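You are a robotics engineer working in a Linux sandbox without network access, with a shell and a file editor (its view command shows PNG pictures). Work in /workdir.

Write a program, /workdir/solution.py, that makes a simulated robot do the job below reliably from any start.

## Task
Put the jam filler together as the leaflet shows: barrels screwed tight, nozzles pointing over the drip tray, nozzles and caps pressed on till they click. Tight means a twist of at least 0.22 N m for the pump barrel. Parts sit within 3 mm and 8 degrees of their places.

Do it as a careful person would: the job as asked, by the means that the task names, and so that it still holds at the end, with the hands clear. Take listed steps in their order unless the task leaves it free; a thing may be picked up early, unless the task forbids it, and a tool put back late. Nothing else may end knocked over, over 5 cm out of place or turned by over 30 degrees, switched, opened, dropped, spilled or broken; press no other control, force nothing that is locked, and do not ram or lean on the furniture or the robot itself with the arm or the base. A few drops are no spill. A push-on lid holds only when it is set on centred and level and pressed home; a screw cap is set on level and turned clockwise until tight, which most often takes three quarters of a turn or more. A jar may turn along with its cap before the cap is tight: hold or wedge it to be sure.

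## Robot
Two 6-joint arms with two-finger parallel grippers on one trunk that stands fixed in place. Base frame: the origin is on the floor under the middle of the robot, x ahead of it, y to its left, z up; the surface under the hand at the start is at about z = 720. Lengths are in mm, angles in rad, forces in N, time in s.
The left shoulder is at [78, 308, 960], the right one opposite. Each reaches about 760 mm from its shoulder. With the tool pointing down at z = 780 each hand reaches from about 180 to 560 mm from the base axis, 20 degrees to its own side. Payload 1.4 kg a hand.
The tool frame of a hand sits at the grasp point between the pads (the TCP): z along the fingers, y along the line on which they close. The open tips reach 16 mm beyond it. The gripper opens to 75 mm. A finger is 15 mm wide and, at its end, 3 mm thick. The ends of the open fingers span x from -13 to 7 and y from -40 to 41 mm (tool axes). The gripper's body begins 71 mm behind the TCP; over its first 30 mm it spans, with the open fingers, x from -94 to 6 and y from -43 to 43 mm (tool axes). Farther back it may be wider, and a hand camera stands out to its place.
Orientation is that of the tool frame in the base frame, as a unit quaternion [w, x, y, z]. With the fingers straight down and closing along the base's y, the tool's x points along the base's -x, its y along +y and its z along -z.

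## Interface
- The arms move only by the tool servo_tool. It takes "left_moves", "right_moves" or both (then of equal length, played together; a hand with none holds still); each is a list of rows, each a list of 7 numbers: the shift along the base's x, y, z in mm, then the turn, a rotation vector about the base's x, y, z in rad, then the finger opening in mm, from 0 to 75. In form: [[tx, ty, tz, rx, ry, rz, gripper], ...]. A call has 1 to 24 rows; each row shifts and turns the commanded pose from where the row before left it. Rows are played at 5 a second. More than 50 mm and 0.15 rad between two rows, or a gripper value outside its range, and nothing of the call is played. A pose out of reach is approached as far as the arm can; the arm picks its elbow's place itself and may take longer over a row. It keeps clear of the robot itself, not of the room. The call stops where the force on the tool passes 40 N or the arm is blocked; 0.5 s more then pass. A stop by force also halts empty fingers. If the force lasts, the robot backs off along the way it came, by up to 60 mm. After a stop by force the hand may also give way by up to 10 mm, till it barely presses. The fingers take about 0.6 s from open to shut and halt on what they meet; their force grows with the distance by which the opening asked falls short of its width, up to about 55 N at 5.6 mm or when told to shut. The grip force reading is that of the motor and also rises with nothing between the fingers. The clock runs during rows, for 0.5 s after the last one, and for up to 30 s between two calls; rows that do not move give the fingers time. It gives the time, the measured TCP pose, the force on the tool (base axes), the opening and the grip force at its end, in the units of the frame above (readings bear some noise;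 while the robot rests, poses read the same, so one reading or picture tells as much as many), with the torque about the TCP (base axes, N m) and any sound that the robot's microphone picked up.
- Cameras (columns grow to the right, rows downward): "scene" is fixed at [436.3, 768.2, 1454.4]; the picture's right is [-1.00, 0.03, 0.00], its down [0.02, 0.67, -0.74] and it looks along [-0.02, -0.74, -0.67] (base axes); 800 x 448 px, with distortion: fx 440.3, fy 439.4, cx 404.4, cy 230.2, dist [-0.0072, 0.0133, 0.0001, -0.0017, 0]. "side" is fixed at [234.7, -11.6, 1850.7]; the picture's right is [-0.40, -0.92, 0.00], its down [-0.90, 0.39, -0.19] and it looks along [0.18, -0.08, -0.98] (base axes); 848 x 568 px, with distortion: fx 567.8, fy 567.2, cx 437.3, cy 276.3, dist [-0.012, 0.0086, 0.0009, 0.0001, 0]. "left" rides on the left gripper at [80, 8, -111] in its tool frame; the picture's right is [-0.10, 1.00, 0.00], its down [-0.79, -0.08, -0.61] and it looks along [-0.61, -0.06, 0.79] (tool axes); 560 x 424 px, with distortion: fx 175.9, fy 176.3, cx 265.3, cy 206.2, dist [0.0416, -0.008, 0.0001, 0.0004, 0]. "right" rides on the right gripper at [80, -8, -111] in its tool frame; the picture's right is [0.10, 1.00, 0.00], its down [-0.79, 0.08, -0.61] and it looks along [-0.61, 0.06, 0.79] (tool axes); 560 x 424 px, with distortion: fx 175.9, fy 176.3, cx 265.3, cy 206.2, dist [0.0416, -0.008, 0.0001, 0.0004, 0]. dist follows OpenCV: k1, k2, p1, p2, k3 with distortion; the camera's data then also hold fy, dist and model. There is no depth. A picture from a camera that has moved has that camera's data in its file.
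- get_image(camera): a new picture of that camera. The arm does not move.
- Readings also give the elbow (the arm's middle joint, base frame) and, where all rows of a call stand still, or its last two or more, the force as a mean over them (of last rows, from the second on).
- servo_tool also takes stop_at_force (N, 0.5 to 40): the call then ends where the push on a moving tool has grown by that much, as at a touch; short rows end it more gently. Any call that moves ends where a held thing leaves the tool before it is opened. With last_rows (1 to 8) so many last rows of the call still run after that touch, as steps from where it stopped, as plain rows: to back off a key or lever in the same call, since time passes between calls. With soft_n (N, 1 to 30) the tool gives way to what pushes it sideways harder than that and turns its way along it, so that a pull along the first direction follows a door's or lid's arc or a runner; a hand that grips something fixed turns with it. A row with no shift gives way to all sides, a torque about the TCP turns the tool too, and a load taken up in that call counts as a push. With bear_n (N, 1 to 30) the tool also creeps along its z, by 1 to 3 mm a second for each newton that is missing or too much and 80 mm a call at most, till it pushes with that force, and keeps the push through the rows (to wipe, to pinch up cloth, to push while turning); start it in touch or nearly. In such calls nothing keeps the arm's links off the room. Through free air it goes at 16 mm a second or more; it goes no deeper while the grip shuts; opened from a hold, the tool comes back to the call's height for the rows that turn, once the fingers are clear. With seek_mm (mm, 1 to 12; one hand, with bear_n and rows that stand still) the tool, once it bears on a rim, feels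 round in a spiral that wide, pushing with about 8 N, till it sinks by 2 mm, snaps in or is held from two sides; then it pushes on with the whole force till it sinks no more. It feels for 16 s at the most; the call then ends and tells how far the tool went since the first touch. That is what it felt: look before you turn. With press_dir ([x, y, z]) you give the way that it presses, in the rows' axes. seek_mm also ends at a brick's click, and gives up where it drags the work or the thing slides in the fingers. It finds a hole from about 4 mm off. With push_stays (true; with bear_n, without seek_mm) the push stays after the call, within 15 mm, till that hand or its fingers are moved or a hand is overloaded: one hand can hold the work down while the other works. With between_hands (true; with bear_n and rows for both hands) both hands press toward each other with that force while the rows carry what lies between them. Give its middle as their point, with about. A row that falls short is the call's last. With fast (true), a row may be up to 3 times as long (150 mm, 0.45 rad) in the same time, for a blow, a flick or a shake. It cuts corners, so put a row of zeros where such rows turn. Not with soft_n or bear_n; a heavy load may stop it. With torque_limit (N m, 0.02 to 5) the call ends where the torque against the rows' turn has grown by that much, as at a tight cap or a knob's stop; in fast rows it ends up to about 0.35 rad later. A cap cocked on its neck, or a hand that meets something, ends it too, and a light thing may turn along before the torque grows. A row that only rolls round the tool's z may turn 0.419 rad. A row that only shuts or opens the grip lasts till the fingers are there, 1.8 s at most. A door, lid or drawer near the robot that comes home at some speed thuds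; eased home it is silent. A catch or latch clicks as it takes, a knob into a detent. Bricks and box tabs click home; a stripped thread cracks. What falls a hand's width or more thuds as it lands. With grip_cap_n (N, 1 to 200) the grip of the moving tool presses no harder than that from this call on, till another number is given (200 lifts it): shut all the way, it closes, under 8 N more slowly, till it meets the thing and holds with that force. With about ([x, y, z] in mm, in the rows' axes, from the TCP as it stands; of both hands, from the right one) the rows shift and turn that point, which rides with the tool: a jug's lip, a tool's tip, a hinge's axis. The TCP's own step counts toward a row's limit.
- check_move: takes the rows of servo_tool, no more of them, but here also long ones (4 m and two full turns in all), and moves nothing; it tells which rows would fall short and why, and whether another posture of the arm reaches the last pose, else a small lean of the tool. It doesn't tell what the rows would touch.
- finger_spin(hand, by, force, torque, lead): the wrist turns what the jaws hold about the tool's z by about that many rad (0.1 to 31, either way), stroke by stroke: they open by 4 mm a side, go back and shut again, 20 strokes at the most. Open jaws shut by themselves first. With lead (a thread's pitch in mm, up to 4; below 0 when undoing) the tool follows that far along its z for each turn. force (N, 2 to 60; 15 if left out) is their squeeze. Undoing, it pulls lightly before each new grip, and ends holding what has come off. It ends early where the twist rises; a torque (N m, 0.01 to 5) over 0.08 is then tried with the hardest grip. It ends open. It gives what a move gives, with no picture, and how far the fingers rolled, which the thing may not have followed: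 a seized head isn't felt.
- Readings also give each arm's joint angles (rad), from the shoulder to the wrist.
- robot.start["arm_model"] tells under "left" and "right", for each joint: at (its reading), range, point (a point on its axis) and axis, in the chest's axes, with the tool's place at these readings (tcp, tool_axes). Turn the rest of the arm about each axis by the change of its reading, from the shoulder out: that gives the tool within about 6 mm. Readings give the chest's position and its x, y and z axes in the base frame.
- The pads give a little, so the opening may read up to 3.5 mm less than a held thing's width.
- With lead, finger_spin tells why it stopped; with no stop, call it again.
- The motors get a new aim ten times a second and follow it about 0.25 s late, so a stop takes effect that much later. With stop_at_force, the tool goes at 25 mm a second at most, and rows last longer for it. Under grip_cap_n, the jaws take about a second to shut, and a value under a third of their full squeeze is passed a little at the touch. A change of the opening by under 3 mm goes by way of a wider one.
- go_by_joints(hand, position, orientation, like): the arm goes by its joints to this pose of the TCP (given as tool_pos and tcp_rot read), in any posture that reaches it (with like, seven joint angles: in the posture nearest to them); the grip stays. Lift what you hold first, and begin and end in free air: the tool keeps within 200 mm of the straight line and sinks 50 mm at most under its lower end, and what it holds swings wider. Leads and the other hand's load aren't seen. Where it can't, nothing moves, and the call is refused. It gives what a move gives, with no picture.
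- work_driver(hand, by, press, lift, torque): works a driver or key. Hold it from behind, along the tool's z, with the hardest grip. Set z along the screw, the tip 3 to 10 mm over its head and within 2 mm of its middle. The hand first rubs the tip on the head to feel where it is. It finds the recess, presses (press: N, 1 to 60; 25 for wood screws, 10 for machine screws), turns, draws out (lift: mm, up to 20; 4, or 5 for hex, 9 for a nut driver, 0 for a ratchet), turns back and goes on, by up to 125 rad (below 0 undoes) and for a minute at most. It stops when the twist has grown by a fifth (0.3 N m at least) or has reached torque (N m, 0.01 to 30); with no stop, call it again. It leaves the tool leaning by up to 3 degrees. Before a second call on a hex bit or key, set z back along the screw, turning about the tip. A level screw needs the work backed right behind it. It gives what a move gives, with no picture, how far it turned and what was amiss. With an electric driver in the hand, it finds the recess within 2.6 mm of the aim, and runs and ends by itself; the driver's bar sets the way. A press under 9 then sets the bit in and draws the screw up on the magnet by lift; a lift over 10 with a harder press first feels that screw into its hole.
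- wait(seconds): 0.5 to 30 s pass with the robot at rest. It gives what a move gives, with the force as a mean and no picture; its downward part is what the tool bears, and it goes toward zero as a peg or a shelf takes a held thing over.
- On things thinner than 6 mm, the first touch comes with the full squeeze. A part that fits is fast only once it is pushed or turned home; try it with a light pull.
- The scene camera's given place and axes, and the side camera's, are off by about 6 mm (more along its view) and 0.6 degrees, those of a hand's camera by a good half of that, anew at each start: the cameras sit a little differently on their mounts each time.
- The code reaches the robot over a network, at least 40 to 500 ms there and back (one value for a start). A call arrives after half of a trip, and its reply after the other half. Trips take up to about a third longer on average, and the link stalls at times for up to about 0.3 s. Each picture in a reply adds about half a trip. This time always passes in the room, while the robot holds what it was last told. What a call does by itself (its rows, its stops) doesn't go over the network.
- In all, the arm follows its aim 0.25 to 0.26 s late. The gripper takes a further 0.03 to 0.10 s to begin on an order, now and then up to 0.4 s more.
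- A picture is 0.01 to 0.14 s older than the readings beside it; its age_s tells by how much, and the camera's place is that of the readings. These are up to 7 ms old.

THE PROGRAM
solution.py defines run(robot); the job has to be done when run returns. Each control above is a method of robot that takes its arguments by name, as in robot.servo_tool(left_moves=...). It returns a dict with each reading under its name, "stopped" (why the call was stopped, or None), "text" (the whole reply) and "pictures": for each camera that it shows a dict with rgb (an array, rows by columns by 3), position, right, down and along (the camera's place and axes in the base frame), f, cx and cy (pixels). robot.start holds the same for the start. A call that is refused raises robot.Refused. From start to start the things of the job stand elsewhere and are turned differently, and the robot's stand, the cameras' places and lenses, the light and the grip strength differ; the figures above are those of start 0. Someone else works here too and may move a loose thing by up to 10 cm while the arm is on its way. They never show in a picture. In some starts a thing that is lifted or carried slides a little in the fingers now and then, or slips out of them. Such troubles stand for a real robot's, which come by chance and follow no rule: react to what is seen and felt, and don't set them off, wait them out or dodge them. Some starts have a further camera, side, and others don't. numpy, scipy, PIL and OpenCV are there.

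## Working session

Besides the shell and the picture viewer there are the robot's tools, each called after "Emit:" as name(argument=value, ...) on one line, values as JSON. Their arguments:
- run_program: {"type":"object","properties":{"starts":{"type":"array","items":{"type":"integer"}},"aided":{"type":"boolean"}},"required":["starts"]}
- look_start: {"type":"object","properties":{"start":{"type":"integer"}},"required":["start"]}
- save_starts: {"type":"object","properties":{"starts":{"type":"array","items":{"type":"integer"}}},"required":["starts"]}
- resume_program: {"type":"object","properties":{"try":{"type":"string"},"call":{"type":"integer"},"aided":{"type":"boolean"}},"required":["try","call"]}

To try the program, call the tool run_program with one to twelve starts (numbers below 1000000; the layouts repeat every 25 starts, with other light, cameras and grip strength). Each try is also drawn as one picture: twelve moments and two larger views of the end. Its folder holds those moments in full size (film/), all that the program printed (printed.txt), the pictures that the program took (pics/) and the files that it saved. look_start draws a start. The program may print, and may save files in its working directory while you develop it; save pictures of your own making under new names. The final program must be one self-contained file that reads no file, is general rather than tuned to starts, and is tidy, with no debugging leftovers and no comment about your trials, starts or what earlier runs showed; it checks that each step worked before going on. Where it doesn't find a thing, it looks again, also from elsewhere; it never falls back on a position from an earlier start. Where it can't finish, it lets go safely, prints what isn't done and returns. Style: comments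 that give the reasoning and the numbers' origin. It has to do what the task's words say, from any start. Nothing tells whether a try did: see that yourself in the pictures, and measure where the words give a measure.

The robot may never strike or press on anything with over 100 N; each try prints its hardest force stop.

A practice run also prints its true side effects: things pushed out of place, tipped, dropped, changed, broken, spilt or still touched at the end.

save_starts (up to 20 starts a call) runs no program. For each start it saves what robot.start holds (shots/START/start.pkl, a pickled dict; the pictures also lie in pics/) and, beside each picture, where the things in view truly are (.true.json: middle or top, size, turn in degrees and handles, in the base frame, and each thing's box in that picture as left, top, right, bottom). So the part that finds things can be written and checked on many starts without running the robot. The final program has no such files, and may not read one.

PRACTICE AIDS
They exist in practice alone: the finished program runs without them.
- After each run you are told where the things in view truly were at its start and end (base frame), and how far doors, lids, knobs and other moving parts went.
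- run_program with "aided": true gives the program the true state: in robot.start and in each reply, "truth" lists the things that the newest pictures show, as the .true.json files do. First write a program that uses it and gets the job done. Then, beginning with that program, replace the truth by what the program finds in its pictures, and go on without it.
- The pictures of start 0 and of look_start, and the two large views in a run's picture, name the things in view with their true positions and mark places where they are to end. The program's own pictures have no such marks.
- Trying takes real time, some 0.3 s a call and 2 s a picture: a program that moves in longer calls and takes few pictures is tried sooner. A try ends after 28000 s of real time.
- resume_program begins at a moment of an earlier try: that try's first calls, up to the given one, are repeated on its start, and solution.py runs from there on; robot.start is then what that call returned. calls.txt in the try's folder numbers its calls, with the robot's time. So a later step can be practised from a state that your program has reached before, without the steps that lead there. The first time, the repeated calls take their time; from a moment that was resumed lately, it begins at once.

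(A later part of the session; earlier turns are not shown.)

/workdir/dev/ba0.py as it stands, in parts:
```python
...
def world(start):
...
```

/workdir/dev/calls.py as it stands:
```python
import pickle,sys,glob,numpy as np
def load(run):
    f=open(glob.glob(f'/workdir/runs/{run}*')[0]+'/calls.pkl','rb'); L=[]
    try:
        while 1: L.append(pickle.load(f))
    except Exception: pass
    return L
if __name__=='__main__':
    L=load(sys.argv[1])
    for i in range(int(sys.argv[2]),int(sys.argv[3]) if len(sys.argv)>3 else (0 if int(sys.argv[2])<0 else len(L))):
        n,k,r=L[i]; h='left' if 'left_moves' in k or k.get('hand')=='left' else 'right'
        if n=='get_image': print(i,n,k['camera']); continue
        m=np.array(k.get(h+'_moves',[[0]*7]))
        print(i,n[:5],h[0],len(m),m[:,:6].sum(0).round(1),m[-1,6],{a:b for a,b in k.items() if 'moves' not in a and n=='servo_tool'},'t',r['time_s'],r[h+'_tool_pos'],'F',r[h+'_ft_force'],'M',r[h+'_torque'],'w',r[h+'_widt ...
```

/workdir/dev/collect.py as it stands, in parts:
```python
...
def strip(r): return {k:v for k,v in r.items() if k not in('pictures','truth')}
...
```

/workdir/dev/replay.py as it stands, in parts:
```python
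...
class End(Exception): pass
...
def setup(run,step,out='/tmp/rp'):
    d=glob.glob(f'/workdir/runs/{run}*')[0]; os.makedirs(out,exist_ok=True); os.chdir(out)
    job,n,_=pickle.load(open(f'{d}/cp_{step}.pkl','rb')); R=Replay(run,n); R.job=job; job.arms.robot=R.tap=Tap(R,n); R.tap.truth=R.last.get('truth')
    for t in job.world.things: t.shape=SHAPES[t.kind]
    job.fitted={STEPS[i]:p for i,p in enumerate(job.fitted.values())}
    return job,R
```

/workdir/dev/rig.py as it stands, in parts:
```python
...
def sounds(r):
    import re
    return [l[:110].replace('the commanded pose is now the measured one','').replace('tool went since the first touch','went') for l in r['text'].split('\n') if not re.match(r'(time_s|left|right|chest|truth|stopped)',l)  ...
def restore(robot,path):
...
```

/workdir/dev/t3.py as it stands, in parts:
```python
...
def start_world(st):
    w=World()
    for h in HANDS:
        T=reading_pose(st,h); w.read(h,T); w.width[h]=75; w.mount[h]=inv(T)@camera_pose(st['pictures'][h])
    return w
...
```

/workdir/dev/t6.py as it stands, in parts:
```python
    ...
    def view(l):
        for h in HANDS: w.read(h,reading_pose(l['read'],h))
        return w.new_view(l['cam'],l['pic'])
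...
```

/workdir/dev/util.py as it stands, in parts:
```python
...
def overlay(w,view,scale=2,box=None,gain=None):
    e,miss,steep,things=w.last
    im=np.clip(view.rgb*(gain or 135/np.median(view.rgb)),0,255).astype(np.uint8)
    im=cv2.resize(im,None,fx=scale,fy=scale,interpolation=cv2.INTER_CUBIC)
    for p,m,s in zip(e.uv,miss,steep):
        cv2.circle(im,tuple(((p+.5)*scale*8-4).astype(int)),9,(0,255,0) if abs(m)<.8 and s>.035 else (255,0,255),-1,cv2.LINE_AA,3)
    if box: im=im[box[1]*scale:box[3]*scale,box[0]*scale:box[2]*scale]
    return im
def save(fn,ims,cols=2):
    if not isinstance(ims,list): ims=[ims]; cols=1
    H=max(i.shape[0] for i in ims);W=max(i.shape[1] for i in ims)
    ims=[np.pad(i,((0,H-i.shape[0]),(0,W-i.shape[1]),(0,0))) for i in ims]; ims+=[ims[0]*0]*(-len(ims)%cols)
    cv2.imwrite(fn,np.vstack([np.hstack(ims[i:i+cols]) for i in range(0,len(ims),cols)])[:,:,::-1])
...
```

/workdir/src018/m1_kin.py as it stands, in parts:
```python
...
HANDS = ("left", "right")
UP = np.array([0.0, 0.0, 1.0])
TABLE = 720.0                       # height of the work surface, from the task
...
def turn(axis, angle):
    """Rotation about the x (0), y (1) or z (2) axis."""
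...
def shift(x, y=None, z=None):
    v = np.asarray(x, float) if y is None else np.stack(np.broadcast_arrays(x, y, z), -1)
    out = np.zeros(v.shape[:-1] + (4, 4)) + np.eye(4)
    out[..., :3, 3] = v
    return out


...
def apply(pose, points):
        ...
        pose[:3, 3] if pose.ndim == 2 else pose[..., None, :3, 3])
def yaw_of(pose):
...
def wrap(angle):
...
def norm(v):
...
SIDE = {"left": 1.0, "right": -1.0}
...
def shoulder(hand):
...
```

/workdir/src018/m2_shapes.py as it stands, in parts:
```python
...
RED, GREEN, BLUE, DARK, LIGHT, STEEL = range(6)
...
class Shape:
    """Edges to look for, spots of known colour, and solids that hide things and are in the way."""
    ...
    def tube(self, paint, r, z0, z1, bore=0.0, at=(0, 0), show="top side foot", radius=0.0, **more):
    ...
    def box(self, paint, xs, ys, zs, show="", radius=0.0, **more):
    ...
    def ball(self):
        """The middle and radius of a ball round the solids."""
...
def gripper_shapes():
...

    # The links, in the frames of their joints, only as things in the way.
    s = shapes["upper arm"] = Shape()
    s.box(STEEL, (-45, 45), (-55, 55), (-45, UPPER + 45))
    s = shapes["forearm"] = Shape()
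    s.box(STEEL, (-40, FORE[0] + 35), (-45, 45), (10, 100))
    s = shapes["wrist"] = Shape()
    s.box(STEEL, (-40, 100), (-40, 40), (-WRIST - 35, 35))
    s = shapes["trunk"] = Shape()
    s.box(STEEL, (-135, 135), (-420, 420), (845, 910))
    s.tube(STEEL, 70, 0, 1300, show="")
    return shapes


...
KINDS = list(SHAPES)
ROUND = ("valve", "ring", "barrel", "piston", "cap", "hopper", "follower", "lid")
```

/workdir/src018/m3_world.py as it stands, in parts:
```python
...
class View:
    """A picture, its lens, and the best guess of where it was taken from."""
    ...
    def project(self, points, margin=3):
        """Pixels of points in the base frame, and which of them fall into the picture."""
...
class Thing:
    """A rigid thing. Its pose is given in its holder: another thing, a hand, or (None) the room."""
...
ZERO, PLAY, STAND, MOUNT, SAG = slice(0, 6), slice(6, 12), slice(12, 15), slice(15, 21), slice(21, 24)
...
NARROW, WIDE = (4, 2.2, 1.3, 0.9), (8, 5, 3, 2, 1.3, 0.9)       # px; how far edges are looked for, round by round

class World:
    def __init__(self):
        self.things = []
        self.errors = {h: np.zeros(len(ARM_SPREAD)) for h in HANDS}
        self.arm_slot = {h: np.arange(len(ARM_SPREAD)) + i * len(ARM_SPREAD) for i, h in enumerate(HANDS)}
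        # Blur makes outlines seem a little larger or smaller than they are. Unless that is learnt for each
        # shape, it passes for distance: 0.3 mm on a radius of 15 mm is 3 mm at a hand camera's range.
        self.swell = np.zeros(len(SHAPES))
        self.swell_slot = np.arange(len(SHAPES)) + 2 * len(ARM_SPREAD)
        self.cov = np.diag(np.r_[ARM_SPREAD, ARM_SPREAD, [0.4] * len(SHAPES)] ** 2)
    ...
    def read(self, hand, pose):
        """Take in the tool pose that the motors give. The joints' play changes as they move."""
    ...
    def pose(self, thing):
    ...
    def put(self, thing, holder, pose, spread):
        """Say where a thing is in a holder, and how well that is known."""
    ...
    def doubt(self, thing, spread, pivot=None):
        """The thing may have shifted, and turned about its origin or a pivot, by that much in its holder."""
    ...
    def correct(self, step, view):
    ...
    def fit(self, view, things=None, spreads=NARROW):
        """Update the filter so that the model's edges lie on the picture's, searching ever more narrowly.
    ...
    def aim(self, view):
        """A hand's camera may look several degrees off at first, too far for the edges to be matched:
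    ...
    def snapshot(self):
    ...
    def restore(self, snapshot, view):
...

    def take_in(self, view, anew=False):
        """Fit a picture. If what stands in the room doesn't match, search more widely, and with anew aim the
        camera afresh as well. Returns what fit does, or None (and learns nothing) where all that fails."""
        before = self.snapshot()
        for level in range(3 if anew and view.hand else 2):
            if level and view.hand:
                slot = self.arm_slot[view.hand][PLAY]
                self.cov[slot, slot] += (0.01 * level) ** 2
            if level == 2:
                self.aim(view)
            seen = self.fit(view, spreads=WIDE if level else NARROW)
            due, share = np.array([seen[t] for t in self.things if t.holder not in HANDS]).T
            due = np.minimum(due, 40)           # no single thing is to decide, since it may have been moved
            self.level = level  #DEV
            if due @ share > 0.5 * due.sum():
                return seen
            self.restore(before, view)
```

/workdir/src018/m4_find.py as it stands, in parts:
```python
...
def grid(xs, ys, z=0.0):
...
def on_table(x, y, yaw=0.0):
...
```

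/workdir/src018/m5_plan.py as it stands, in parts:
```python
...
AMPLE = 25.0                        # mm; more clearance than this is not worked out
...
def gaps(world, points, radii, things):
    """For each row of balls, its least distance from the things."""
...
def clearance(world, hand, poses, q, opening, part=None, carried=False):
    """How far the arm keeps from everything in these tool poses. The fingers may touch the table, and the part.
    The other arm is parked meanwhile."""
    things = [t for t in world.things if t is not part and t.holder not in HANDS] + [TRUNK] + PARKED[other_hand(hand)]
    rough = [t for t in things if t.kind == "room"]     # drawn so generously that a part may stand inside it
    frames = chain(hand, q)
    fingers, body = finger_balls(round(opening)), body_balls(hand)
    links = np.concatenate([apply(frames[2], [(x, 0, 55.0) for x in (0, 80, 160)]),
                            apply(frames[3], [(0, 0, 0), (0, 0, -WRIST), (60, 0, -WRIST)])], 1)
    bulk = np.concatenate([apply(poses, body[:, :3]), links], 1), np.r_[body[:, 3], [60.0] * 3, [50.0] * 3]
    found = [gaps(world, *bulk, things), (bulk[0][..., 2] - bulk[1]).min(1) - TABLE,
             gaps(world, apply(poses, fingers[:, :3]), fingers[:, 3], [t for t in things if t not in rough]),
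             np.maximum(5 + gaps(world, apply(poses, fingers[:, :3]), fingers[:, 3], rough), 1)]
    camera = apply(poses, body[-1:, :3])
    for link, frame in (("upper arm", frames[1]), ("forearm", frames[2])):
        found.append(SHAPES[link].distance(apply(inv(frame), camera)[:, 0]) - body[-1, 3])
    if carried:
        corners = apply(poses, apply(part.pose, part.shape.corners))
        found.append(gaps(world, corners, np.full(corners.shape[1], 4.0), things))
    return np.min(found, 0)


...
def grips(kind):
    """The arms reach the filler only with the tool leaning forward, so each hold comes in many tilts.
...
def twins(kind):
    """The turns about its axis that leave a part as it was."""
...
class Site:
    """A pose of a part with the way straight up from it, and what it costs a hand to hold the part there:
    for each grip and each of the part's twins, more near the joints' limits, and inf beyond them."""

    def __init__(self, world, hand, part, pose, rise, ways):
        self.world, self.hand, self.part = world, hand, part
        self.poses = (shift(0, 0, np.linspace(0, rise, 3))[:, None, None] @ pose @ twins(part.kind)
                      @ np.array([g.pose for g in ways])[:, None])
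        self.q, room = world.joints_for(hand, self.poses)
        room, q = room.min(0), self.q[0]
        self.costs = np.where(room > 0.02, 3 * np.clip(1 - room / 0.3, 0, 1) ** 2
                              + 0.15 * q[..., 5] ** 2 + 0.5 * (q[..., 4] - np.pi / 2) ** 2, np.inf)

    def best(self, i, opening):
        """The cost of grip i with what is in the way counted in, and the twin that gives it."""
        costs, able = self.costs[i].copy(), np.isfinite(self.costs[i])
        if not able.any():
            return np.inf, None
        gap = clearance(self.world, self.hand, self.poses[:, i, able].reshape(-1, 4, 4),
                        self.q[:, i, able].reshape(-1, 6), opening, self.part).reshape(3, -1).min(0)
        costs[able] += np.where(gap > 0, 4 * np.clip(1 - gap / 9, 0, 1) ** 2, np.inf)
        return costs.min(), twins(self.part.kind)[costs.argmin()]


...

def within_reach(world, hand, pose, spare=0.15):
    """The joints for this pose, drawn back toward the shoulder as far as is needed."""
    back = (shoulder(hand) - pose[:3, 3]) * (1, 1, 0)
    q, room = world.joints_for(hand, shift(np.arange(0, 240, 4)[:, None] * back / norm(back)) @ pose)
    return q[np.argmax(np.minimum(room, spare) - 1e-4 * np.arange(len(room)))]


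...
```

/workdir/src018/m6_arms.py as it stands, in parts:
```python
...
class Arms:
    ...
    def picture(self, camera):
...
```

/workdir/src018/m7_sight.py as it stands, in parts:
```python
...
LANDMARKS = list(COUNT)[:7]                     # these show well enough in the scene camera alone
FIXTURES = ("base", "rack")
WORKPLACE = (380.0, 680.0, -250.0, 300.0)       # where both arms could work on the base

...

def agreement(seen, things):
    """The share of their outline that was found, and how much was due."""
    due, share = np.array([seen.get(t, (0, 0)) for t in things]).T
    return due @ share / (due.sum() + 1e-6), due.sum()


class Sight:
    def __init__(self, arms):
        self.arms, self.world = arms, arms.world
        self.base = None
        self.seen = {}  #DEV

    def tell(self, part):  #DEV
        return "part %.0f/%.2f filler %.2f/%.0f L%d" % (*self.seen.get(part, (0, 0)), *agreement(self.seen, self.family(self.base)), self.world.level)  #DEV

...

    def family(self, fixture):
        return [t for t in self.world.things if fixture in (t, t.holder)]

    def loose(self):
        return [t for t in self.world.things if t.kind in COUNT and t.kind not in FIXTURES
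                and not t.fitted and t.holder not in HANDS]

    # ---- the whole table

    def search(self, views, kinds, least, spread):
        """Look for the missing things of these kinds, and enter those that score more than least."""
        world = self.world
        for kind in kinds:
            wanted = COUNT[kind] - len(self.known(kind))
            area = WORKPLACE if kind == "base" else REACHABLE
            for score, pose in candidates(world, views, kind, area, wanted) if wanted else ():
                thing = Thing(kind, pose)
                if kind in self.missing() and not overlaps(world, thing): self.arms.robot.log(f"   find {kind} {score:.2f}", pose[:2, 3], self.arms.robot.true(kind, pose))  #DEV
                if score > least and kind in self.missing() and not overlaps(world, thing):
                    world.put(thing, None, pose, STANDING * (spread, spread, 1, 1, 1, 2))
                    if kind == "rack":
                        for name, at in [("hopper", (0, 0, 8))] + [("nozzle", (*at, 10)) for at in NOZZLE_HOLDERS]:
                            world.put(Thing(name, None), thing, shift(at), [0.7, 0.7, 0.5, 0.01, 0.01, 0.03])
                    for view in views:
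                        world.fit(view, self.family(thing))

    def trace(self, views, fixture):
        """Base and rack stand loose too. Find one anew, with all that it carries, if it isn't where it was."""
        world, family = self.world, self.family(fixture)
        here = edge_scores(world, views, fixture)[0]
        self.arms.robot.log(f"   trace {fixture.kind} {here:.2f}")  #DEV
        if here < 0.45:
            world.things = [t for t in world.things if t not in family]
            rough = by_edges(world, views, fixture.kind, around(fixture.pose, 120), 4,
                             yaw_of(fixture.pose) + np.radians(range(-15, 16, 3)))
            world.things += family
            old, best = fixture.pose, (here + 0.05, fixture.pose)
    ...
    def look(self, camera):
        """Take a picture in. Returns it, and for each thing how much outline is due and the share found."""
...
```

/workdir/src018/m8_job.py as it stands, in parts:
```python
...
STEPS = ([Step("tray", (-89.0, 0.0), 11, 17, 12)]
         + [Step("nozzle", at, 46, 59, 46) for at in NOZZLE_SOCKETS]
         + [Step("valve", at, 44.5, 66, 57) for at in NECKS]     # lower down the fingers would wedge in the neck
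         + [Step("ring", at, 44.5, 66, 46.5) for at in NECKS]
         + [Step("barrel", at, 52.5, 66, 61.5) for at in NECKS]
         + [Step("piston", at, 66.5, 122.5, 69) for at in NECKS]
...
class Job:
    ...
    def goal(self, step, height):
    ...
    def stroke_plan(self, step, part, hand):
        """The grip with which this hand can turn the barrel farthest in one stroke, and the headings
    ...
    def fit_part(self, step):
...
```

View /tmp/a.png

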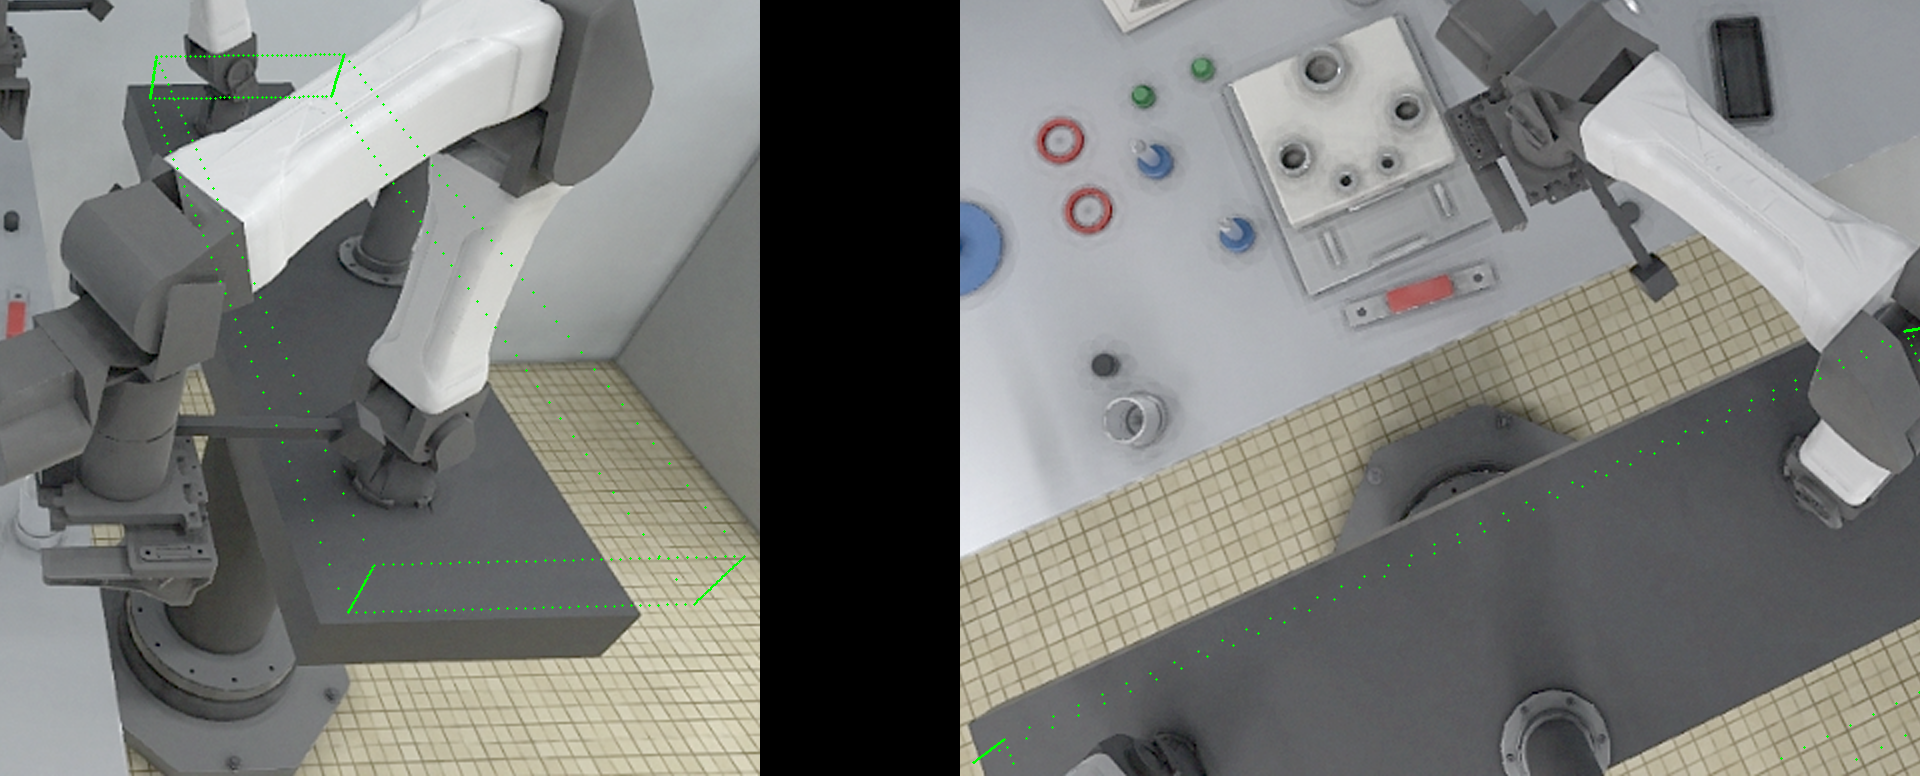

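```bash
cd /workdir/dev; export OMP_NUM_THREADS=1 OPENBLAS_NUM_THREADS=1; cat > t12.py <<'E'
from util import *
from scipy.optimize import least_squares
st=pickle.load(open('../shots/0/start.pkl','rb'))
a,b=View(st['pictures']['scene']),View(st['pictures']['side'])
def f(p):
    x0,x1,y,z0,z1=p; P=np.array([(x1,y,z1),(x1,y,z0),(x0,y,z1),(x1,-y,z1),(x0,y,z0)])
    return np.r_[(a.project(P)[0]-[(580,371.5),(569.5,392.5),(739,367.5),(483.5,103.5),(721,388)]).ravel(),b.project(P[:1])[0][0]-(205.5,541.5)]
r=least_squares(f,[-100,150,420,800,860]); print(r.x,r.fun)
print(b.project(np.array([[0,0,870.],[-50,0,870],[-55,45,870]]))[0]*2-(400,360)+(960,0))
E
python t12.py; python calls.py 018_start109 495 503 | cut -c1-200
```

```text
[-77.9 162.9 435.2 795.  856.4] [ 1.   0.4  1.  -0.5  0.9  0.3  1.6 -0.2 -1.   0.  -0.4 -3. ]
[[1537.1  689.4]
 [1562.9  750. ]
 [ 542.  -378. ]]
495 servo l 17 [-1.596e+02  2.170e+01 -1.065e+02  1.000e-01  3.000e-01  6.000e-01] 75.0 {} t 732.2 [299.8, 18.8, 797.5] F [0.2, 1.0, -0.2] M [0.02, 0.05, -0.02] w 75.1 0.1  
496 get_image left
497 servo l 2 [ -0.1   1.5 -34.4   0.   -0.    0. ] 75.0 {} t 733.6 [294.9, 20.4, 766.3] F [3.2, 0.7, 11.1] M [-0.1, 1.7, -0.11] w 75.1 0.0  
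498 get_image left
499 servo l 3 [ -1.   -0.3 -16.5   0.    0.   -0. ] 75.0 {} t 735.2 [285.5, 15.3, 754.5] F [14.9, 3.2, 28.5] M [-0.22, 5.0, -0.42] w 75.1 0.0  
500 servo l 2 [ 7.2  1.6 -4.6  0.  -0.1  0. ] 75.0 {} t 736.2 [283.5, 14.4, 751.0] F [18.2, 5.2, 32.6] M [-0.42, 5.92, -0.61] w 75.1 0.1  
501 servo l 1 [ 0.   2.  -2.5  0.  -0.   0. ] 75.0 {} t 737.3 [285.3, 10.9, 754.7] F [10.6, 0.2, 10.9] M [0.0, 2.25, -0.14] w 75.1 0.1 stopped in row 1 (left hand): the force on the tool passed its li
502 servo l 3 [ 0.5 -0.6 40.5 -0.  -0.   0. ] 75.0 {} t 738.5 [285.2, 12.0, 788.6] F [0.0, -0.1, -1.8] M [-0.04, 0.0, 0.02] w 75.1 0.1  
```

```bash
cd /workdir; grep -H -B1 "gone?" runs/018*/log.txt | grep -v "^--" | sed 's/runs.018_start//; s/.log.txt//' | cut -c1-130 | grep "gone\|###" | head -50; cat > dev/st2.py <<'E'
import sys,glob,re,collections,numpy as np
D=collections.defaultdict(list)
for d in sorted(glob.glob('/workdir/runs/'+sys.argv[1]+'*')):
    for l in open(d+'/log.txt'):
        w=l.split()
        if '###' in l: k=w[3]
        elif len(w)>2 and w[1] in('brought','by','left') and 'scene' not in l:
            m=re.search(r'part (\d+)/([\d.]+) filler ([\d.]+)/(\d+)',l); D[k,'left' if w[1]=='left' else 'held'].append([float(x) for x in m.groups()])
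for k in sorted(D): a=np.array(D[k]); print(k,len(a),'due',np.percentile(a[:,0],[0,50]).round(),'share',np.percentile(a[:,1],[0,10,50]).round(2),'filler',np.percentile(a[:,2],[0,10,50]).round(2))
E
python dev/st2.py 018
```

```text
100-524 ### 11 bar right tilt 25 cost 0.8 at [348.5 -48.4 720.1]
100:527    gone? right bar 94/0.13 
100-537 ### 11 bar right tilt 25 cost 0.8 at [322.4   1.8 720.2]
100:541    gone? right hopper 23/0.15 d[ 0.6 -2.5] z8 tilt0
100-595 ### 13 cap left tilt 40 cost 2.9 at [408.1 261.4 720.7]
100:600    gone? left hopper 21/0.18 d[ 0.6 -2.5] z8 tilt0
101-55 ### 1 nozzle right tilt 35 cost 2.4 at [ 572.2 -311.4  729.1]
101:57    gone? right follower 14/0.07 d[-1.  -2.3] z0 tilt0
101:57    gone? right hopper 61/0.21 d[-1.  -1.8] z8 tilt0
101-87 ### 2 nozzle right tilt 35 cost 2.8 at [ 579.5 -202.1  729.6]
101:89    gone? right follower 12/0.17 d[-1.3 -2. ] z0 tilt0
102-134 ### 4 valve left tilt 45 cost 6.5 at [636.1 243.9 719.7]
102:136    gone? left piston 73/0.15 d[-2.   2.9] z0 tilt0
104:373    gone? left hopper 15/0.22 d[2.9 9.4] z8 tilt0
104:378    gone? left hopper 16/0.23 d[2.9 9.4] z8 tilt0
105-544 ### 11 bar right tilt 15 cost 0.4 at [300.5 -50.3 720.2]
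105:547    gone? right bar 94/0.08 
106:33    gone? right lid 42/0.19 d[ 2.7 -8.7] z0 tilt0
106-92 ### 2 nozzle right tilt 35 cost 2.4 at [ 504.3 -117.   729.4]
106:95    gone? right follower 34/0.22 d[ 0.3 -8.1] z0 tilt0
107-78 ### 2 nozzle right tilt 35 cost 3.0 at [ 518.4 -199.2  729.5]
107:82    gone? right follower 12/0.17 d[ 4.8 -0.7] z0 tilt0
108-109 ### 3 valve left tilt 5 cost 4.8 at [334.9 241.4 720.7]
108:114    gone? left valve 26/0.00 
109-205 ### 6 ring left tilt 15 cost 4.9 at [366.2 374.3 720.1]
109:207    gone? left barrel 11/0.07 d[2.7 1. ] z0 tilt0
110-50 ### 1 nozzle right tilt 35 cost 2.4 at [ 580.4 -281.1  729.4]
110:52    gone? right follower 32/0.01 
110:54    gone? right follower 24/0.00 
110:59    gone? right follower 28/0.00 
110:93    gone? right follower 76/0.00 
110:95    gone? right follower 76/0.00 
110:98    gone? right follower 73/0.00 
110:109    gone? right follower 76/0.00 
110:121    gone? left follower 55/0.00 
110:123    gone? left follower 57/0.02 
110:126    gone? left follower 58/0.01 
110:138    gone? left follower 54/0.00 
110:150    gone? left follower 62/0.00 
110:152    gone? left follower 63/0.00 
110:156    gone? left follower 63/0.00 
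110:170    gone? left follower 61/0.00 
110:181    gone? left follower 56/0.05 
110:183    gone? left follower 41/0.07 
110:187    gone? left follower 41/0.07 
110:194    gone? left follower 53/0.09 
110-194 ### 6 ring left tilt 30 cost 7.4 at [611.7 161.3 719.6]
110:196    gone? left follower 11/0.00 
110:205    gone? left follower 59/0.00 
110:207    gone? left follower 59/0.00 
('bar', 'held') 8 due [82. 89.] share [0.51 0.55 0.64] filler [0.71 0.74 0.76]
('bar', 'left') 4 due [86. 88.] share [0.68 0.69 0.74] filler [0.67 0.68 0.7 ]
('barrel', 'held') 31 due [53. 61.] share [0.51 0.61 0.71] filler [0.65 0.67 0.75]
('barrel', 'left') 10 due [61. 68.] share [0.54 0.6  0.72] filler [0.68 0.7  0.72]
('cap', 'held') 17 due [16. 17.] share [0.83 0.96 1.  ] filler [0.64 0.66 0.69]
('cap', 'left') 8 due [23. 24.] share [0.66 0.69 0.86] filler [0.64 0.65 0.7 ]
('follower', 'held') 8 due [65. 68.] share [0.77 0.78 0.82] filler [0.64 0.64 0.7 ]
('follower', 'left') 4 due [14. 26.] share [0.62 0.63 0.74] filler [0.57 0.6  0.67]
('hopper', 'held') 8 due [62. 72.] share [0.52 0.55 0.68] filler [0.56 0.57 0.62]
('hopper', 'left') 4 due [60. 76.] share [0.59 0.61 0.66] filler [0.61 0.61 0.65]
('lid', 'held') 8 due [53. 60.] share [0.69 0.7  0.74] filler [0.52 0.57 0.62]
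('lid', 'left') 4 due [59. 60.] share [0.86 0.87 0.91] filler [0.7  0.71 0.74]
('nozzle', 'held') 48 due [23. 33.] share [0.58 0.74 0.88] filler [0.75 0.78 0.81]
('nozzle', 'left') 24 due [42. 44.] share [0.73 0.81 0.86] filler [0.79 0.8  0.84]
('piston', 'held') 16 due [50. 56.] share [0.78 0.78 0.86] filler [0.64 0.66 0.72]
('piston', 'left') 8 due [27. 29.] share [0.69 0.7  0.8 ] filler [0.66 0.7  0.76]
('ring', 'held') 34 due [45. 52.] share [0.84 0.87 0.93] filler [0.59 0.61 0.71]
('ring', 'left') 16 due [20. 40.] share [0.72 0.84 0.88] filler [0.63 0.66 0.75]
('tray', 'held') 24 due [27. 29.] share [0.59 0.66 0.86] filler [0.69 0.74 0.8 ]
('tray', 'left') 12 due [24. 33.] share [0.72 0.74 0.88] filler [0.65 0.72 0.78]
('valve', 'held') 45 due [15. 17.] share [0.44 0.58 0.79] filler [0.57 0.67 0.76]
('valve', 'left') 19 due [ 2. 13.] share [0.   0.14 0.47] filler [0.38 0.66 0.76]
```

```bash
cd /workdir/dev; export OMP_NUM_THREADS=1 OPENBLAS_NUM_THREADS=1; cat > t11.py <<'E'
from util import *
import calls,glob,re
for d in sorted(glob.glob('/workdir/runs/'+sys.argv[1]+'*')):
    run=d.split('/')[-1]; L=calls.load(run)
    for l in open(d+'/log.txt'):
        if '###' in l: k=l.split()[3]
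        if ' sought ' in l:
            i=int(l.split()[0]); r=L[i][2]; t=[x for x in r['text'].split('\n') if 'touch' in x or 'seek' in x]
            print(run[-3:],k,round(r['time_s']-L[i-1][2]['time_s']),re.search(r'off.*? z\S+',l)[0],l.split('|')[1].strip()[-10:],'|',(t[0] if t else '')[:170].replace('the commanded pose is now the measured one',''))
E
python t11.py 018
```

```text
100 nozzle 15 off[0.5 0.4] z47.1  z47 tilt1 | the right tool went since the first touch: [-0.9, 0.2, -7.8]
100 valve 19 off[-2.4 -3.8] z42.4  z45 tilt8 | the left tool went since the first touch: [-1.4, 1.4, -1.1]
100 ring 6 off[0.6 0.7] z44.4  z45 tilt1 | the left tool went since the first touch: [1.5, -1.6, -22.0]
100 ring 19 off[ 0.1 -1.8] z44.9  z45 tilt1 | the left tool went since the first touch: [1.1, 0.2, 0.1]
100 barrel 14 off[1.8 0.3] z63.1  z62 tilt0 | the left tool went since the first touch: [-4.0, 1.6, -5.4]
100 barrel 17 off[-1.3  0. ] z62.3  z62 tilt0 | the left tool went since the first touch: [-0.1, 0.0, -0.6]
100 cap 4 off[ 1.6 -2.2] z150.4 z150 tilt0 | the left tool went since the first touch: [-2.6, 1.3, -15.1]
101 tray 18 off[ 1.1 -0.4] z10.4  z11 tilt1 | the right tool went since the first touch: [0.6, 0.7, -0.2]
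102 ring 17 off[-1.2  0.5] z66.4  z67 tilt1 | the left tool went since the first touch: [-1.3, -0.5, 0.1]
102 barrel 17 off[-2.1 -0.8] z62.8  z62 tilt0 | the left tool went since the first touch: [-0.1, 0.0, -0.8]
102 barrel 12 off[-2.7 -2.1] z63.3  z62 tilt0 | the left tool went since the first touch: [-2.5, -1.1, -5.5]
102 barrel 17 off[-2.5 -0.6] z63.3  z62 tilt0 | the left tool went since the first touch: [-0.1, 0.0, -1.0]
102 barrel 8 off[-15.3   7.9] z67.4  z67 tilt2 | the left tool went since the first touch: [-11.1, 4.2, 0.2]
103 barrel 17 off[-1.9  1.9] z62.2  z62 tilt0 | the left tool went since the first touch: [-0.3, 0.1, -1.0]
104 ring 19 off[-0.4 -0.8] z42.2  z45 tilt1 | the right tool went since the first touch: [0.0, -0.9, 0.1]
104 barrel 17 off[ 0.4 -2.3] z60.4  z62 tilt0 | the left tool went since the first touch: [4.4, -2.2, -5.0]
105 piston 7 off[ 1.2 -1. ] z68.2  z67 tilt6 | the left tool went since the first touch: [-2.6, 2.5, -54.8]
106 valve 3 off[ 0.8 -1. ] z52.2  z50 tilt9 | the left tool went since the first touch: [2.1, 0.3, -12.6]
107 nozzle 7 off[ 3.1 -2.5] z50.6  z51 tilt2 | the right tool went since the first touch: [1.5, -2.5, -7.0]
107 valve 5 off[ 2.8 -1.1] z45.8  z46 tilt0 | the left tool went since the first touch: [3.3, -2.5, -20.4]
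107 valve 19 off[-1.9 -2.6] z44.8  z45 tilt2 | the left tool went since the first touch: [-0.6, -0.6, 0.0]
107 ring 20 off[-0.4 -4.9] z46.4  z44 tilt4 | the left tool went since the first touch: [0.3, -4.4, -20.8]
109 nozzle 3 off[0.9 0.5] z52.8  z53 tilt0 | the right tool went since the first touch: [1.6, 1.9, -5.8]
109 ring 17 off[-1.7 -4.3] z65.7  z66 tilt2 | the left tool went since the first touch: [0.7, -4.7, -0.5]
109 cap 17 off[-7.3 -1.3] z163.8 z165 tilt2 | the left tool went since the first touch: [-3.9, -2.1, 0.7]
109 cap 4 off[ 2.7 -1.2] z148.6 z150 tilt1 | the left tool went since the first touch: [3.3, -1.1, -14.4]
109 hopper 4 off[3.6 1.2] z41.4  z43 tilt2 | the right tool went since the first touch: [2.1, -0.5, -19.9]
110 valve 18 off[1.3 2.6] z47.5  z48 tilt4 | the left tool went since the first touch: [-0.4, 1.7, -1.2]
110 barrel 18 off[ 1.  -0.5] z60.8  z62 tilt0 | the left tool went since the first touch: [0.0, 0.0, -0.4]
110 barrel 10 off[1.6 0.1] z62.8  z62 tilt0 | the left tool went since the first touch: [-2.6, 2.3, -4.9]
110 barrel 9 off[1.3 2.3] z62.3  z62 tilt0 | the left tool went since the first touch: [-1.2, 3.7, -4.4]
110 cap 4 off[1.9 0.1] z150.1 z150 tilt1 | the left tool went since the first touch: [-2.3, 1.4, -14.5]
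```

```bash
cd /workdir/dev; export OMP_NUM_THREADS=1 OPENBLAS_NUM_THREADS=1; grep -H -E " left t" ../runs/018*/log.txt | grep -E "z4[3-7]\.[0-9] " | grep -E "part (.|1.)/" | sed 's/..runs.018_start//; s/.log.txt//' | cut -c1-130; cat > t8.py <<'E'
from replay import *
ims=[]; look=Sight.look
def hook(self,c):
    v,s=look(self,c)
    if want and R.i>=want[0]:
        want.pop(0); st=STEPS[step]; u=v.project(apply(job.goal(st,st.seat),SHAPES[st.kind].ball[0]))[0].astype(int); W=int(os.environ.get('W',40)); S=200//W; box=(max(u[0]-W,0),max(u[1]-W,0),u[0]+W,u[1]+W)
        ims.append(overlay(self.world,v,S,box))
        if not want: raise End()
    return v,s
Sight.look=hook
for a in sys.argv[1:]:
    run,step,*want=a.split(':'); step=int(step); want=list(map(int,want)); job,R=setup(run,step)
    try: job.fit_part(STEPS[step])
    except (End,Trouble) as e: print(e)
if ims: save('/tmp/a.png',ims,4)
E
```

```text
.100:145   left t261 off[-0.  -0.1] z44.4 lean[-0. -0.] part 13/0.29 filler 0.77/254 L0   | d[ 2.1 -3.9] z45 tilt0
.100:178   left t328 off[0. 0.] z44.5 lean[0. 0.] part 2/0.00 filler 0.38/225 L1   | d[-7.1  0.7] z45 tilt0
.101:139   left t195 off[-0.1 -0.1] z44.4 lean[-0.1 -0.1] part 14/0.31 filler 0.74/255 L0   | d[-1.2 -1. ] z45 tilt0
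.101:165   left t228 off[ 1.4 -0.6] z47.1 lean[ 0.3 -0.2] part 16/0.14 filler 0.78/268 L0   | d[-3.8 -1.1] z45 tilt0
.102:134   left t216 off[-0.2 -0.1] z44.3 lean[-0.1  0. ] part 12/0.48 filler 0.76/247 L0   | d[-2.   2.2] z45 tilt0
.102:166   left t257 off[-0.4 -0.3] z43.8 lean[-0.1 -0.1] part 7/0.72 filler 0.83/224 L0   | d[-2.6  2.4] z45 tilt0
.103:124   left t164 off[0. 0.] z44.5 lean[-0.1 -0.1] part 13/0.52 filler 0.79/256 L0   | d[2.7 1.9] z45 tilt0
.103:153   left t191 off[-0.6 -0.8] z44.8 lean[-0.3 -0.2] part 13/0.57 filler 0.76/205 L0   | d[3.3 1.9] z45 tilt0
.104:128   left t164 off[0.1 0.2] z44.8 lean[-0.  0.] part 17/0.14 filler 0.69/172 L0   | d[1.7 7.8] z45 tilt0
.104:155   left t195 off[-0.6 -0. ] z43.2 lean[-0.2 -0. ] part 10/0.31 filler 0.84/198 L0   | d[2.  8.2] z45 tilt0
.105:132   left t211 off[0.6 0. ] z45.3 lean[ 0.1 -0. ] part 14/0.26 filler 0.80/285 L0   | d[ 2.8 -1.6] z45 tilt0
.105:190   left t299 off[ 0.3 -0.1] z45.0 lean[0.  0.1] part 13/0.35 filler 0.77/258 L0   | d[ 3.5 -1.5] z45 tilt0
.106:158   left t237 off[ 0.1 -0.7] z44.8 lean[ 0.3 -0.2] part 17/0.75 filler 0.85/278 L0   | d[ 0.8 -7.7] z45 tilt0
.107:139   left t235 off[ 0.1 -0.9] z45.6 lean[-0.  -0.1] part 15/0.47 filler 0.64/257 L0   | d[ 4.3 -1.3] z45 tilt0
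.107:172   left t300 off[0.2 0. ] z44.8 lean[-0.1  0.1] part 14/0.59 filler 0.72/242 L0   | d[ 4.5 -1. ] z45 tilt0
.109:144   left t196 off[ 0.7 -0.5] z45.6 lean[-0.  -0.1] part 17/0.54 filler 0.76/245 L0   | d[2.9 0.9] z45 tilt0
.109:175   left t234 off[ 0.3 -0.1] z44.9 lean[0.  0.1] part 14/0.45 filler 0.78/264 L0   | d[3.4 0. ] z45 tilt0
.110:138   left t203 off[ 0.1 -0.4] z44.9 lean[-0.2 -0.2] part 13/0.50 filler 0.74/252 L0   | d[ 1.  -3.6] z45 tilt0
```

```bash
cd /workdir/dev; export OMP_NUM_THREADS=1 OPENBLAS_NUM_THREADS=1; W=25 python t8.py 018_start100:3:145 018_start101:4:165 018_start102:4:166 018_start104:3:128 018_start105:3:132 018_start109:3:144 018_start103:4:153 018_start107:4:172
```

```text
(no output)
```

View /tmp/a.png

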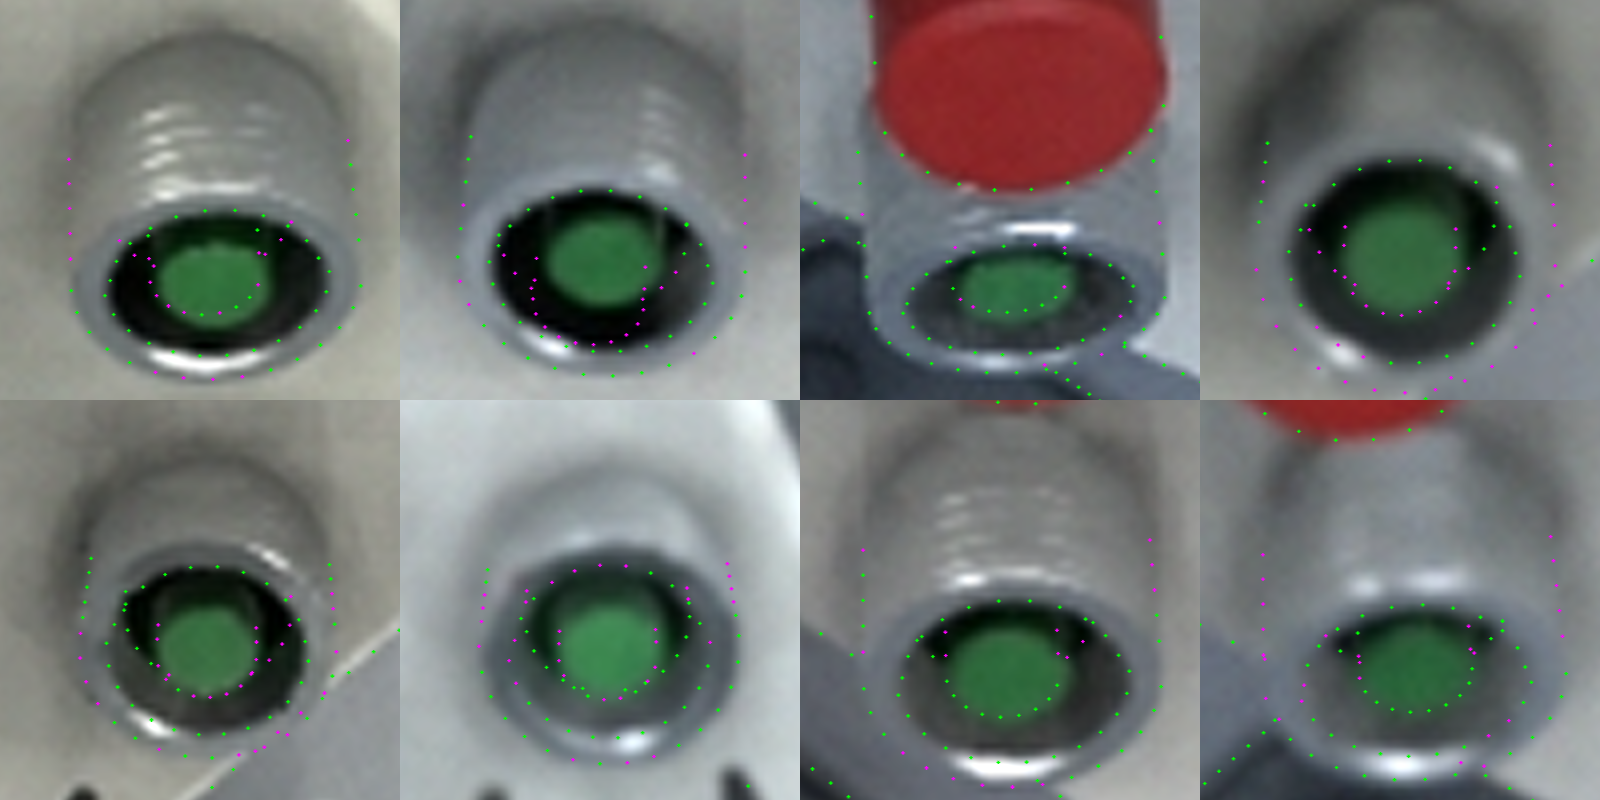

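```bash
cd /workdir/src; python - <<'E'
import re
def sub(fn,a,b,cnt=1):
    s=open(fn).read(); assert s.count(a)>=1,(fn,a); open(fn,'w').write(s.replace(a,b) if cnt==0 else s.replace(a,b,cnt))
sub('m2_shapes.py','''    s = shapes["trunk"] = Shape()
    s.box(STEEL, (-135, 135), (-420, 420), (845, 910))
    s.tube(STEEL, 70, 0, 1300, show="")
''','''    s = shapes["trunk"] = Shape()           # the slab, its post and the arms' feet, with 10 mm to spare
    s.box(STEEL, (-88, 173), (-445, 445), (785, 866))
    s.tube(STEEL, 70, 0, 1300, show="")
    for hand in HANDS:
        s.tube(STEEL, 60, 860, 1000, at=shoulder(hand)[:2], show="")
''')
s=open('m3_world.py').read()
i=s.index('    def take_in(')
s=s[:i]+'''    def family(self, fixture):
        return [t for t in self.things if fixture in (t, t.holder)]

    def take_in(self, view, anew=False):
        """Fit a picture. If what stands in the room doesn't match, try in turn what would explain that: more
        play in the joints or a fixture that has slid; an elbow that stands up to 0.06 rad higher than it reads,
        as it can at full stretch; and, with anew, a camera that looks several degrees off.
        Returns what fit does, or None (and learns nothing) where all that fails."""
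        before, best = self.snapshot(), (0.5, None, self.snapshot())
        standing = [t for t in self.things if t.holder not in HANDS]
        astray = []
        for level in range(2 if not view.hand else 5 if anew else 4):
            self.restore(before, view)
            if level and view.hand:
                slot = self.arm_slot[view.hand][PLAY]
                self.cov[slot, slot] += (0.02 if level == 4 else 0.012) ** 2
                self.errors[view.hand][PLAY][2] -= (0, 0, 0.03, 0.06, 0)[level]
                self.correct(np.zeros(len(self.cov)), view)
            for fixture in astray if level == 1 else ():
                self.doubt(fixture, [4, 4, 0, 0, 0, 0.02])
            if level == 4:
                self.aim(view)
            seen = self.fit(view, spreads=WIDE if level else NARROW)
            # No single thing is to decide, since it may have been moved; an empty picture passes.
            due, share = np.array([(min(seen[t][0], 40), seen[t][1]) for t in standing] + [(8, 0.6)]).T
            score = due @ share / due.sum()
            astray = [t for t in standing if t.kind in FIXTURES and doubtful(seen, self.family(t), 0.45, 40)]
            self.level = level  #DEV
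            if score > 0.5 and not astray:
                return seen
            if score - 0.05 * level > best[0]:
                best = score - 0.05 * level, seen, self.snapshot()
        self.restore(best[2], view)
        self.level = 9  #DEV
        return best[1]
'''
s=s.replace('''class World:
''','''def agreement(seen, things):
    """From what a fit returned: the share of these things' outline that was found, and how much was due."""
    due, share = np.array([seen.get(t, (0, 0)) for t in things]).T
    return due @ share / (due.sum() + 1e-6), due.sum()


def doubtful(seen, things, least, enough):
    """Whether enough of these things' outline was due, and less than the least share was found."""
    share, due = agreement(seen, things)
    return due > enough and share < least


class World:
''')
open('m3_world.py','w').write(s)
sub('m2_shapes.py','''ROUND = (''','''FIXTURES = ("base", "rack")
ROUND = (''')

# planner
sub('m5_plan.py','''    """How far the arm keeps from everything in these tool poses. The fingers may touch the table, and the part.
    The other arm is parked meanwhile."""''','''    """How far the arm keeps from everything in these tool poses. The fingers may graze the table, and touch
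    the part. The other arm is parked meanwhile."""''')
sub('m5_plan.py','''    found = [gaps(world, *bulk, things), (bulk[0][..., 2] - bulk[1]).min(1) - TABLE,
             gaps(world, apply(poses, fingers[:, :3]), fingers[:, 3], [t for t in things if t not in rough]),
             np.maximum(5 + gaps(world, apply(poses, fingers[:, :3]), fingers[:, 3], rough), 1)]
''','''    tips = apply(poses, fingers[:, :3]), fingers[:, 3]
    found = [gaps(world, *bulk, things), (bulk[0][..., 2] - bulk[1]).min(1) - TABLE,
             gaps(world, *tips, [t for t in things if t not in rough]), np.maximum(5 + gaps(world, *tips, rough), 1),
             np.where((tips[0][..., 2] - tips[1]).min(1) > TABLE - 3.5, AMPLE, -AMPLE)]
''')
sub('m5_plan.py','''    for each grip and each of the part's twins, more near the joints' limits, and inf beyond them."""

    def __init__(self, world, hand, part, pose, rise, ways):
        self.world, self.hand, self.part = world, hand, part
''','''    for each grip and each of the part's twins, more near the joints' limits, and inf beyond them.
    A part is never held quite as planned, so once it is in the hand, the margins are let off by slack (mm)."""

    def __init__(self, world, hand, part, pose, rise, ways, slack=0.0):
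        self.world, self.hand, self.part, self.slack = world, hand, part, slack
''')
sub('m5_plan.py','np.where(room > 0.02, 3 * np.clip(1 - room / 0.3, 0, 1) ** 2','np.where(room > 0.02 - slack / 100, 3 * np.clip(1 - room / 0.3, 0, None) ** 2')
sub('m5_plan.py','np.where(gap > 0, 4 * np.clip(1 - gap / 9, 0, 1) ** 2, np.inf)','np.where(gap > -self.slack, 4 * np.clip(1 - gap / 9, 0, None) ** 2, np.inf)')
sub('m5_plan.py','''def within_reach(''','''def stroke_plan(world, hand, barrel, pose):
    """How this hand can best turn a barrel that has this pose: the merit, the grip, and the headings at which
    a stroke begins and ends. Long strokes are best, by an upright tool, and not at the arm's full stretch."""
    ways, best = grips("barrel"), (-np.inf, None, 0, 0)
    site = Site(world, hand, barrel, pose, 12, ways)
    headings = wrap(yaw_of(twins("barrel")))
    order = np.argsort(headings)
    for i, grip in enumerate(ways):
        free = site.costs[i] < 2.4
        if free.any():
            free[free] = clearance(world, hand, site.poses[0, i, free], site.q[0, i, free], grip.opening, barrel) > 3
        for able, bonus in ((free, 0), (free & (site.q[:, i, :, 2].min(0) > 0.68), 1.2)):
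            for run in np.split(order, np.flatnonzero(~able[order])):
                run = headings[run[able[run]]]
                if len(run) > 3:
                    middle, half = (run[0] + run[-1]) / 2, min((run[-1] - run[0]) / 2, 1.2)
                    merit = bonus + 2 * half - abs(grip.tilt)
                    best = max(best, (merit, grip, middle + half, middle - half), key=lambda b: b[0])
    return best


def free_places(world, hand, part, near):
    """Points of the table with room for the part and the fingers, the handiest first."""
    places = grid(np.arange(300, 520, 30), np.arange(-420, 500, 30), TABLE).reshape(-1, 3)
    posts = places[:, None] + np.array([4, 15, 40])[:, None] * UP
    others = [t for t in world.things if t is not part and t.holder not in HANDS]
    room = gaps(world, posts, np.full(3, norm(part.shape.corners[:, :2]).max() + 20), others)
    cost = norm(places[:, :2] - (380, 220 * SIDE[hand])) + 0.3 * norm(places[:, :2] - near[:2]) - 6 * room
    return places[[i for i in np.argsort(cost) if room[i] > 0]]


def within_reach(''')
E
cat > /workdir/dev/t13.py <<'E'
from t3 import *
from m8_job import *
st=pickle.load(open('../shots/0/start.pkl','rb'))
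for x in (465,515,565):
  for y in (-100,-50,0,50,100,150):
    w=start_world(st); base=w.put(Thing('base',None),None,on_table(x,y),[1]*6); w.things.append(Thing('room',np.eye(4),base))
    for s in STEPS[:9]: t=w.put(Thing(s.kind,None),base,shift(*s.at,s.seat)@turn(2,np.pi/2*(s.kind=='tray')),[1]*6)
    out=f'{x} {y}'
    for b in w.things[-2:]:
        out+=' |'
        for h in HANDS:
            m,g,a,c=stroke_plan(w,h,b,w.pose(b)); out+=f' {h[0]} '+(f'{m:4.1f} t{np.degrees(g.tilt):2.0f} {np.degrees(a):4.0f}..{np.degrees(c):4.0f}' if g else '--')
    print(out)
E
cd /workdir/dev; export OMP_NUM_THREADS=1 OPENBLAS_NUM_THREADS=1; python t13.py
```

```text
465 -100 | l  3.1 t30   28..-110 r  3.5 t 5   99.. -39 | l  1.5 t40  -15.. -75 r  3.6 t 0   88.. -50
465 -50 | l  3.4 t10   31..-106 r  3.3 t15  106.. -31 | l  2.2 t35    0.. -90 r  3.6 t 0   95.. -43
465 0 | l  3.5 t 5   39.. -99 r  2.9 t30  105.. -23 | l  2.9 t30   23..-105 r  3.5 t 5   99.. -39
465 50 | l  3.6 t 0   43.. -95 r  2.2 t35   90..   0 | l  3.3 t15   31..-106 r  3.4 t10  106.. -31
465 100 | l  3.6 t 0   50.. -88 r  1.5 t40   75..  15 | l  3.5 t 5   39.. -99 r  3.1 t30  110.. -28
465 150 | l  3.6 t 0   58.. -80 r  1.1 t50   67..  22 | l  3.6 t 0   43.. -95 r  2.6 t40  105.. -15
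515 -100 | l  2.5 t45   23.. -98 r  3.1 t25   97.. -38 | l  1.2 t50  -15.. -68 r  3.5 t 5   84.. -54
515 -50 | l  2.9 t35   38.. -98 r  2.8 t35   97.. -30 | l  1.7 t40   -8.. -75 r  3.4 t10   91.. -46
515 0 | l  3.3 t15   38.. -98 r  2.2 t35   83..  -8 | l  2.2 t35    7.. -83 r  3.3 t15   97.. -38
515 50 | l  3.4 t10   46.. -91 r  1.7 t40   75..   7 | l  2.8 t35   30.. -98 r  2.9 t35   97.. -38
515 100 | l  3.5 t 5   54.. -84 r  1.2 t50   67..  15 | l  3.1 t25   38.. -98 r  2.5 t45   97.. -23
515 150 | l  3.6 t 0   58.. -80 r  0.6 t55   67..  45 | l  3.4 t10   46.. -91 r  2.2 t55   97.. -15
565 -100 | l  2.2 t55   22.. -90 r  2.4 t35   83.. -23 | l  0.5 t60  -45.. -68 r  3.1 t25   83.. -53
565 -50 | l  2.4 t50   30.. -90 r  2.1 t40   75.. -15 | l  1.4 t50   -8.. -68 r  2.9 t35   90.. -45
565 0 | l  2.6 t45   38.. -90 r  1.6 t50   67..  -8 | l  1.6 t50    7.. -68 r  2.6 t45   90.. -38
565 50 | l  2.9 t35   45.. -90 r  1.4 t50   67..   7 | l  2.1 t40   15.. -75 r  2.4 t50   90.. -30
565 100 | l  3.1 t25   52.. -83 r  0.5 t60   67..  45 | l  2.4 t35   22.. -83 r  2.2 t55   90.. -23
565 150 | l  3.3 t15   58.. -80 r -- | l  2.8 t30   38.. -83 r  1.9 t65   90.. -15
```

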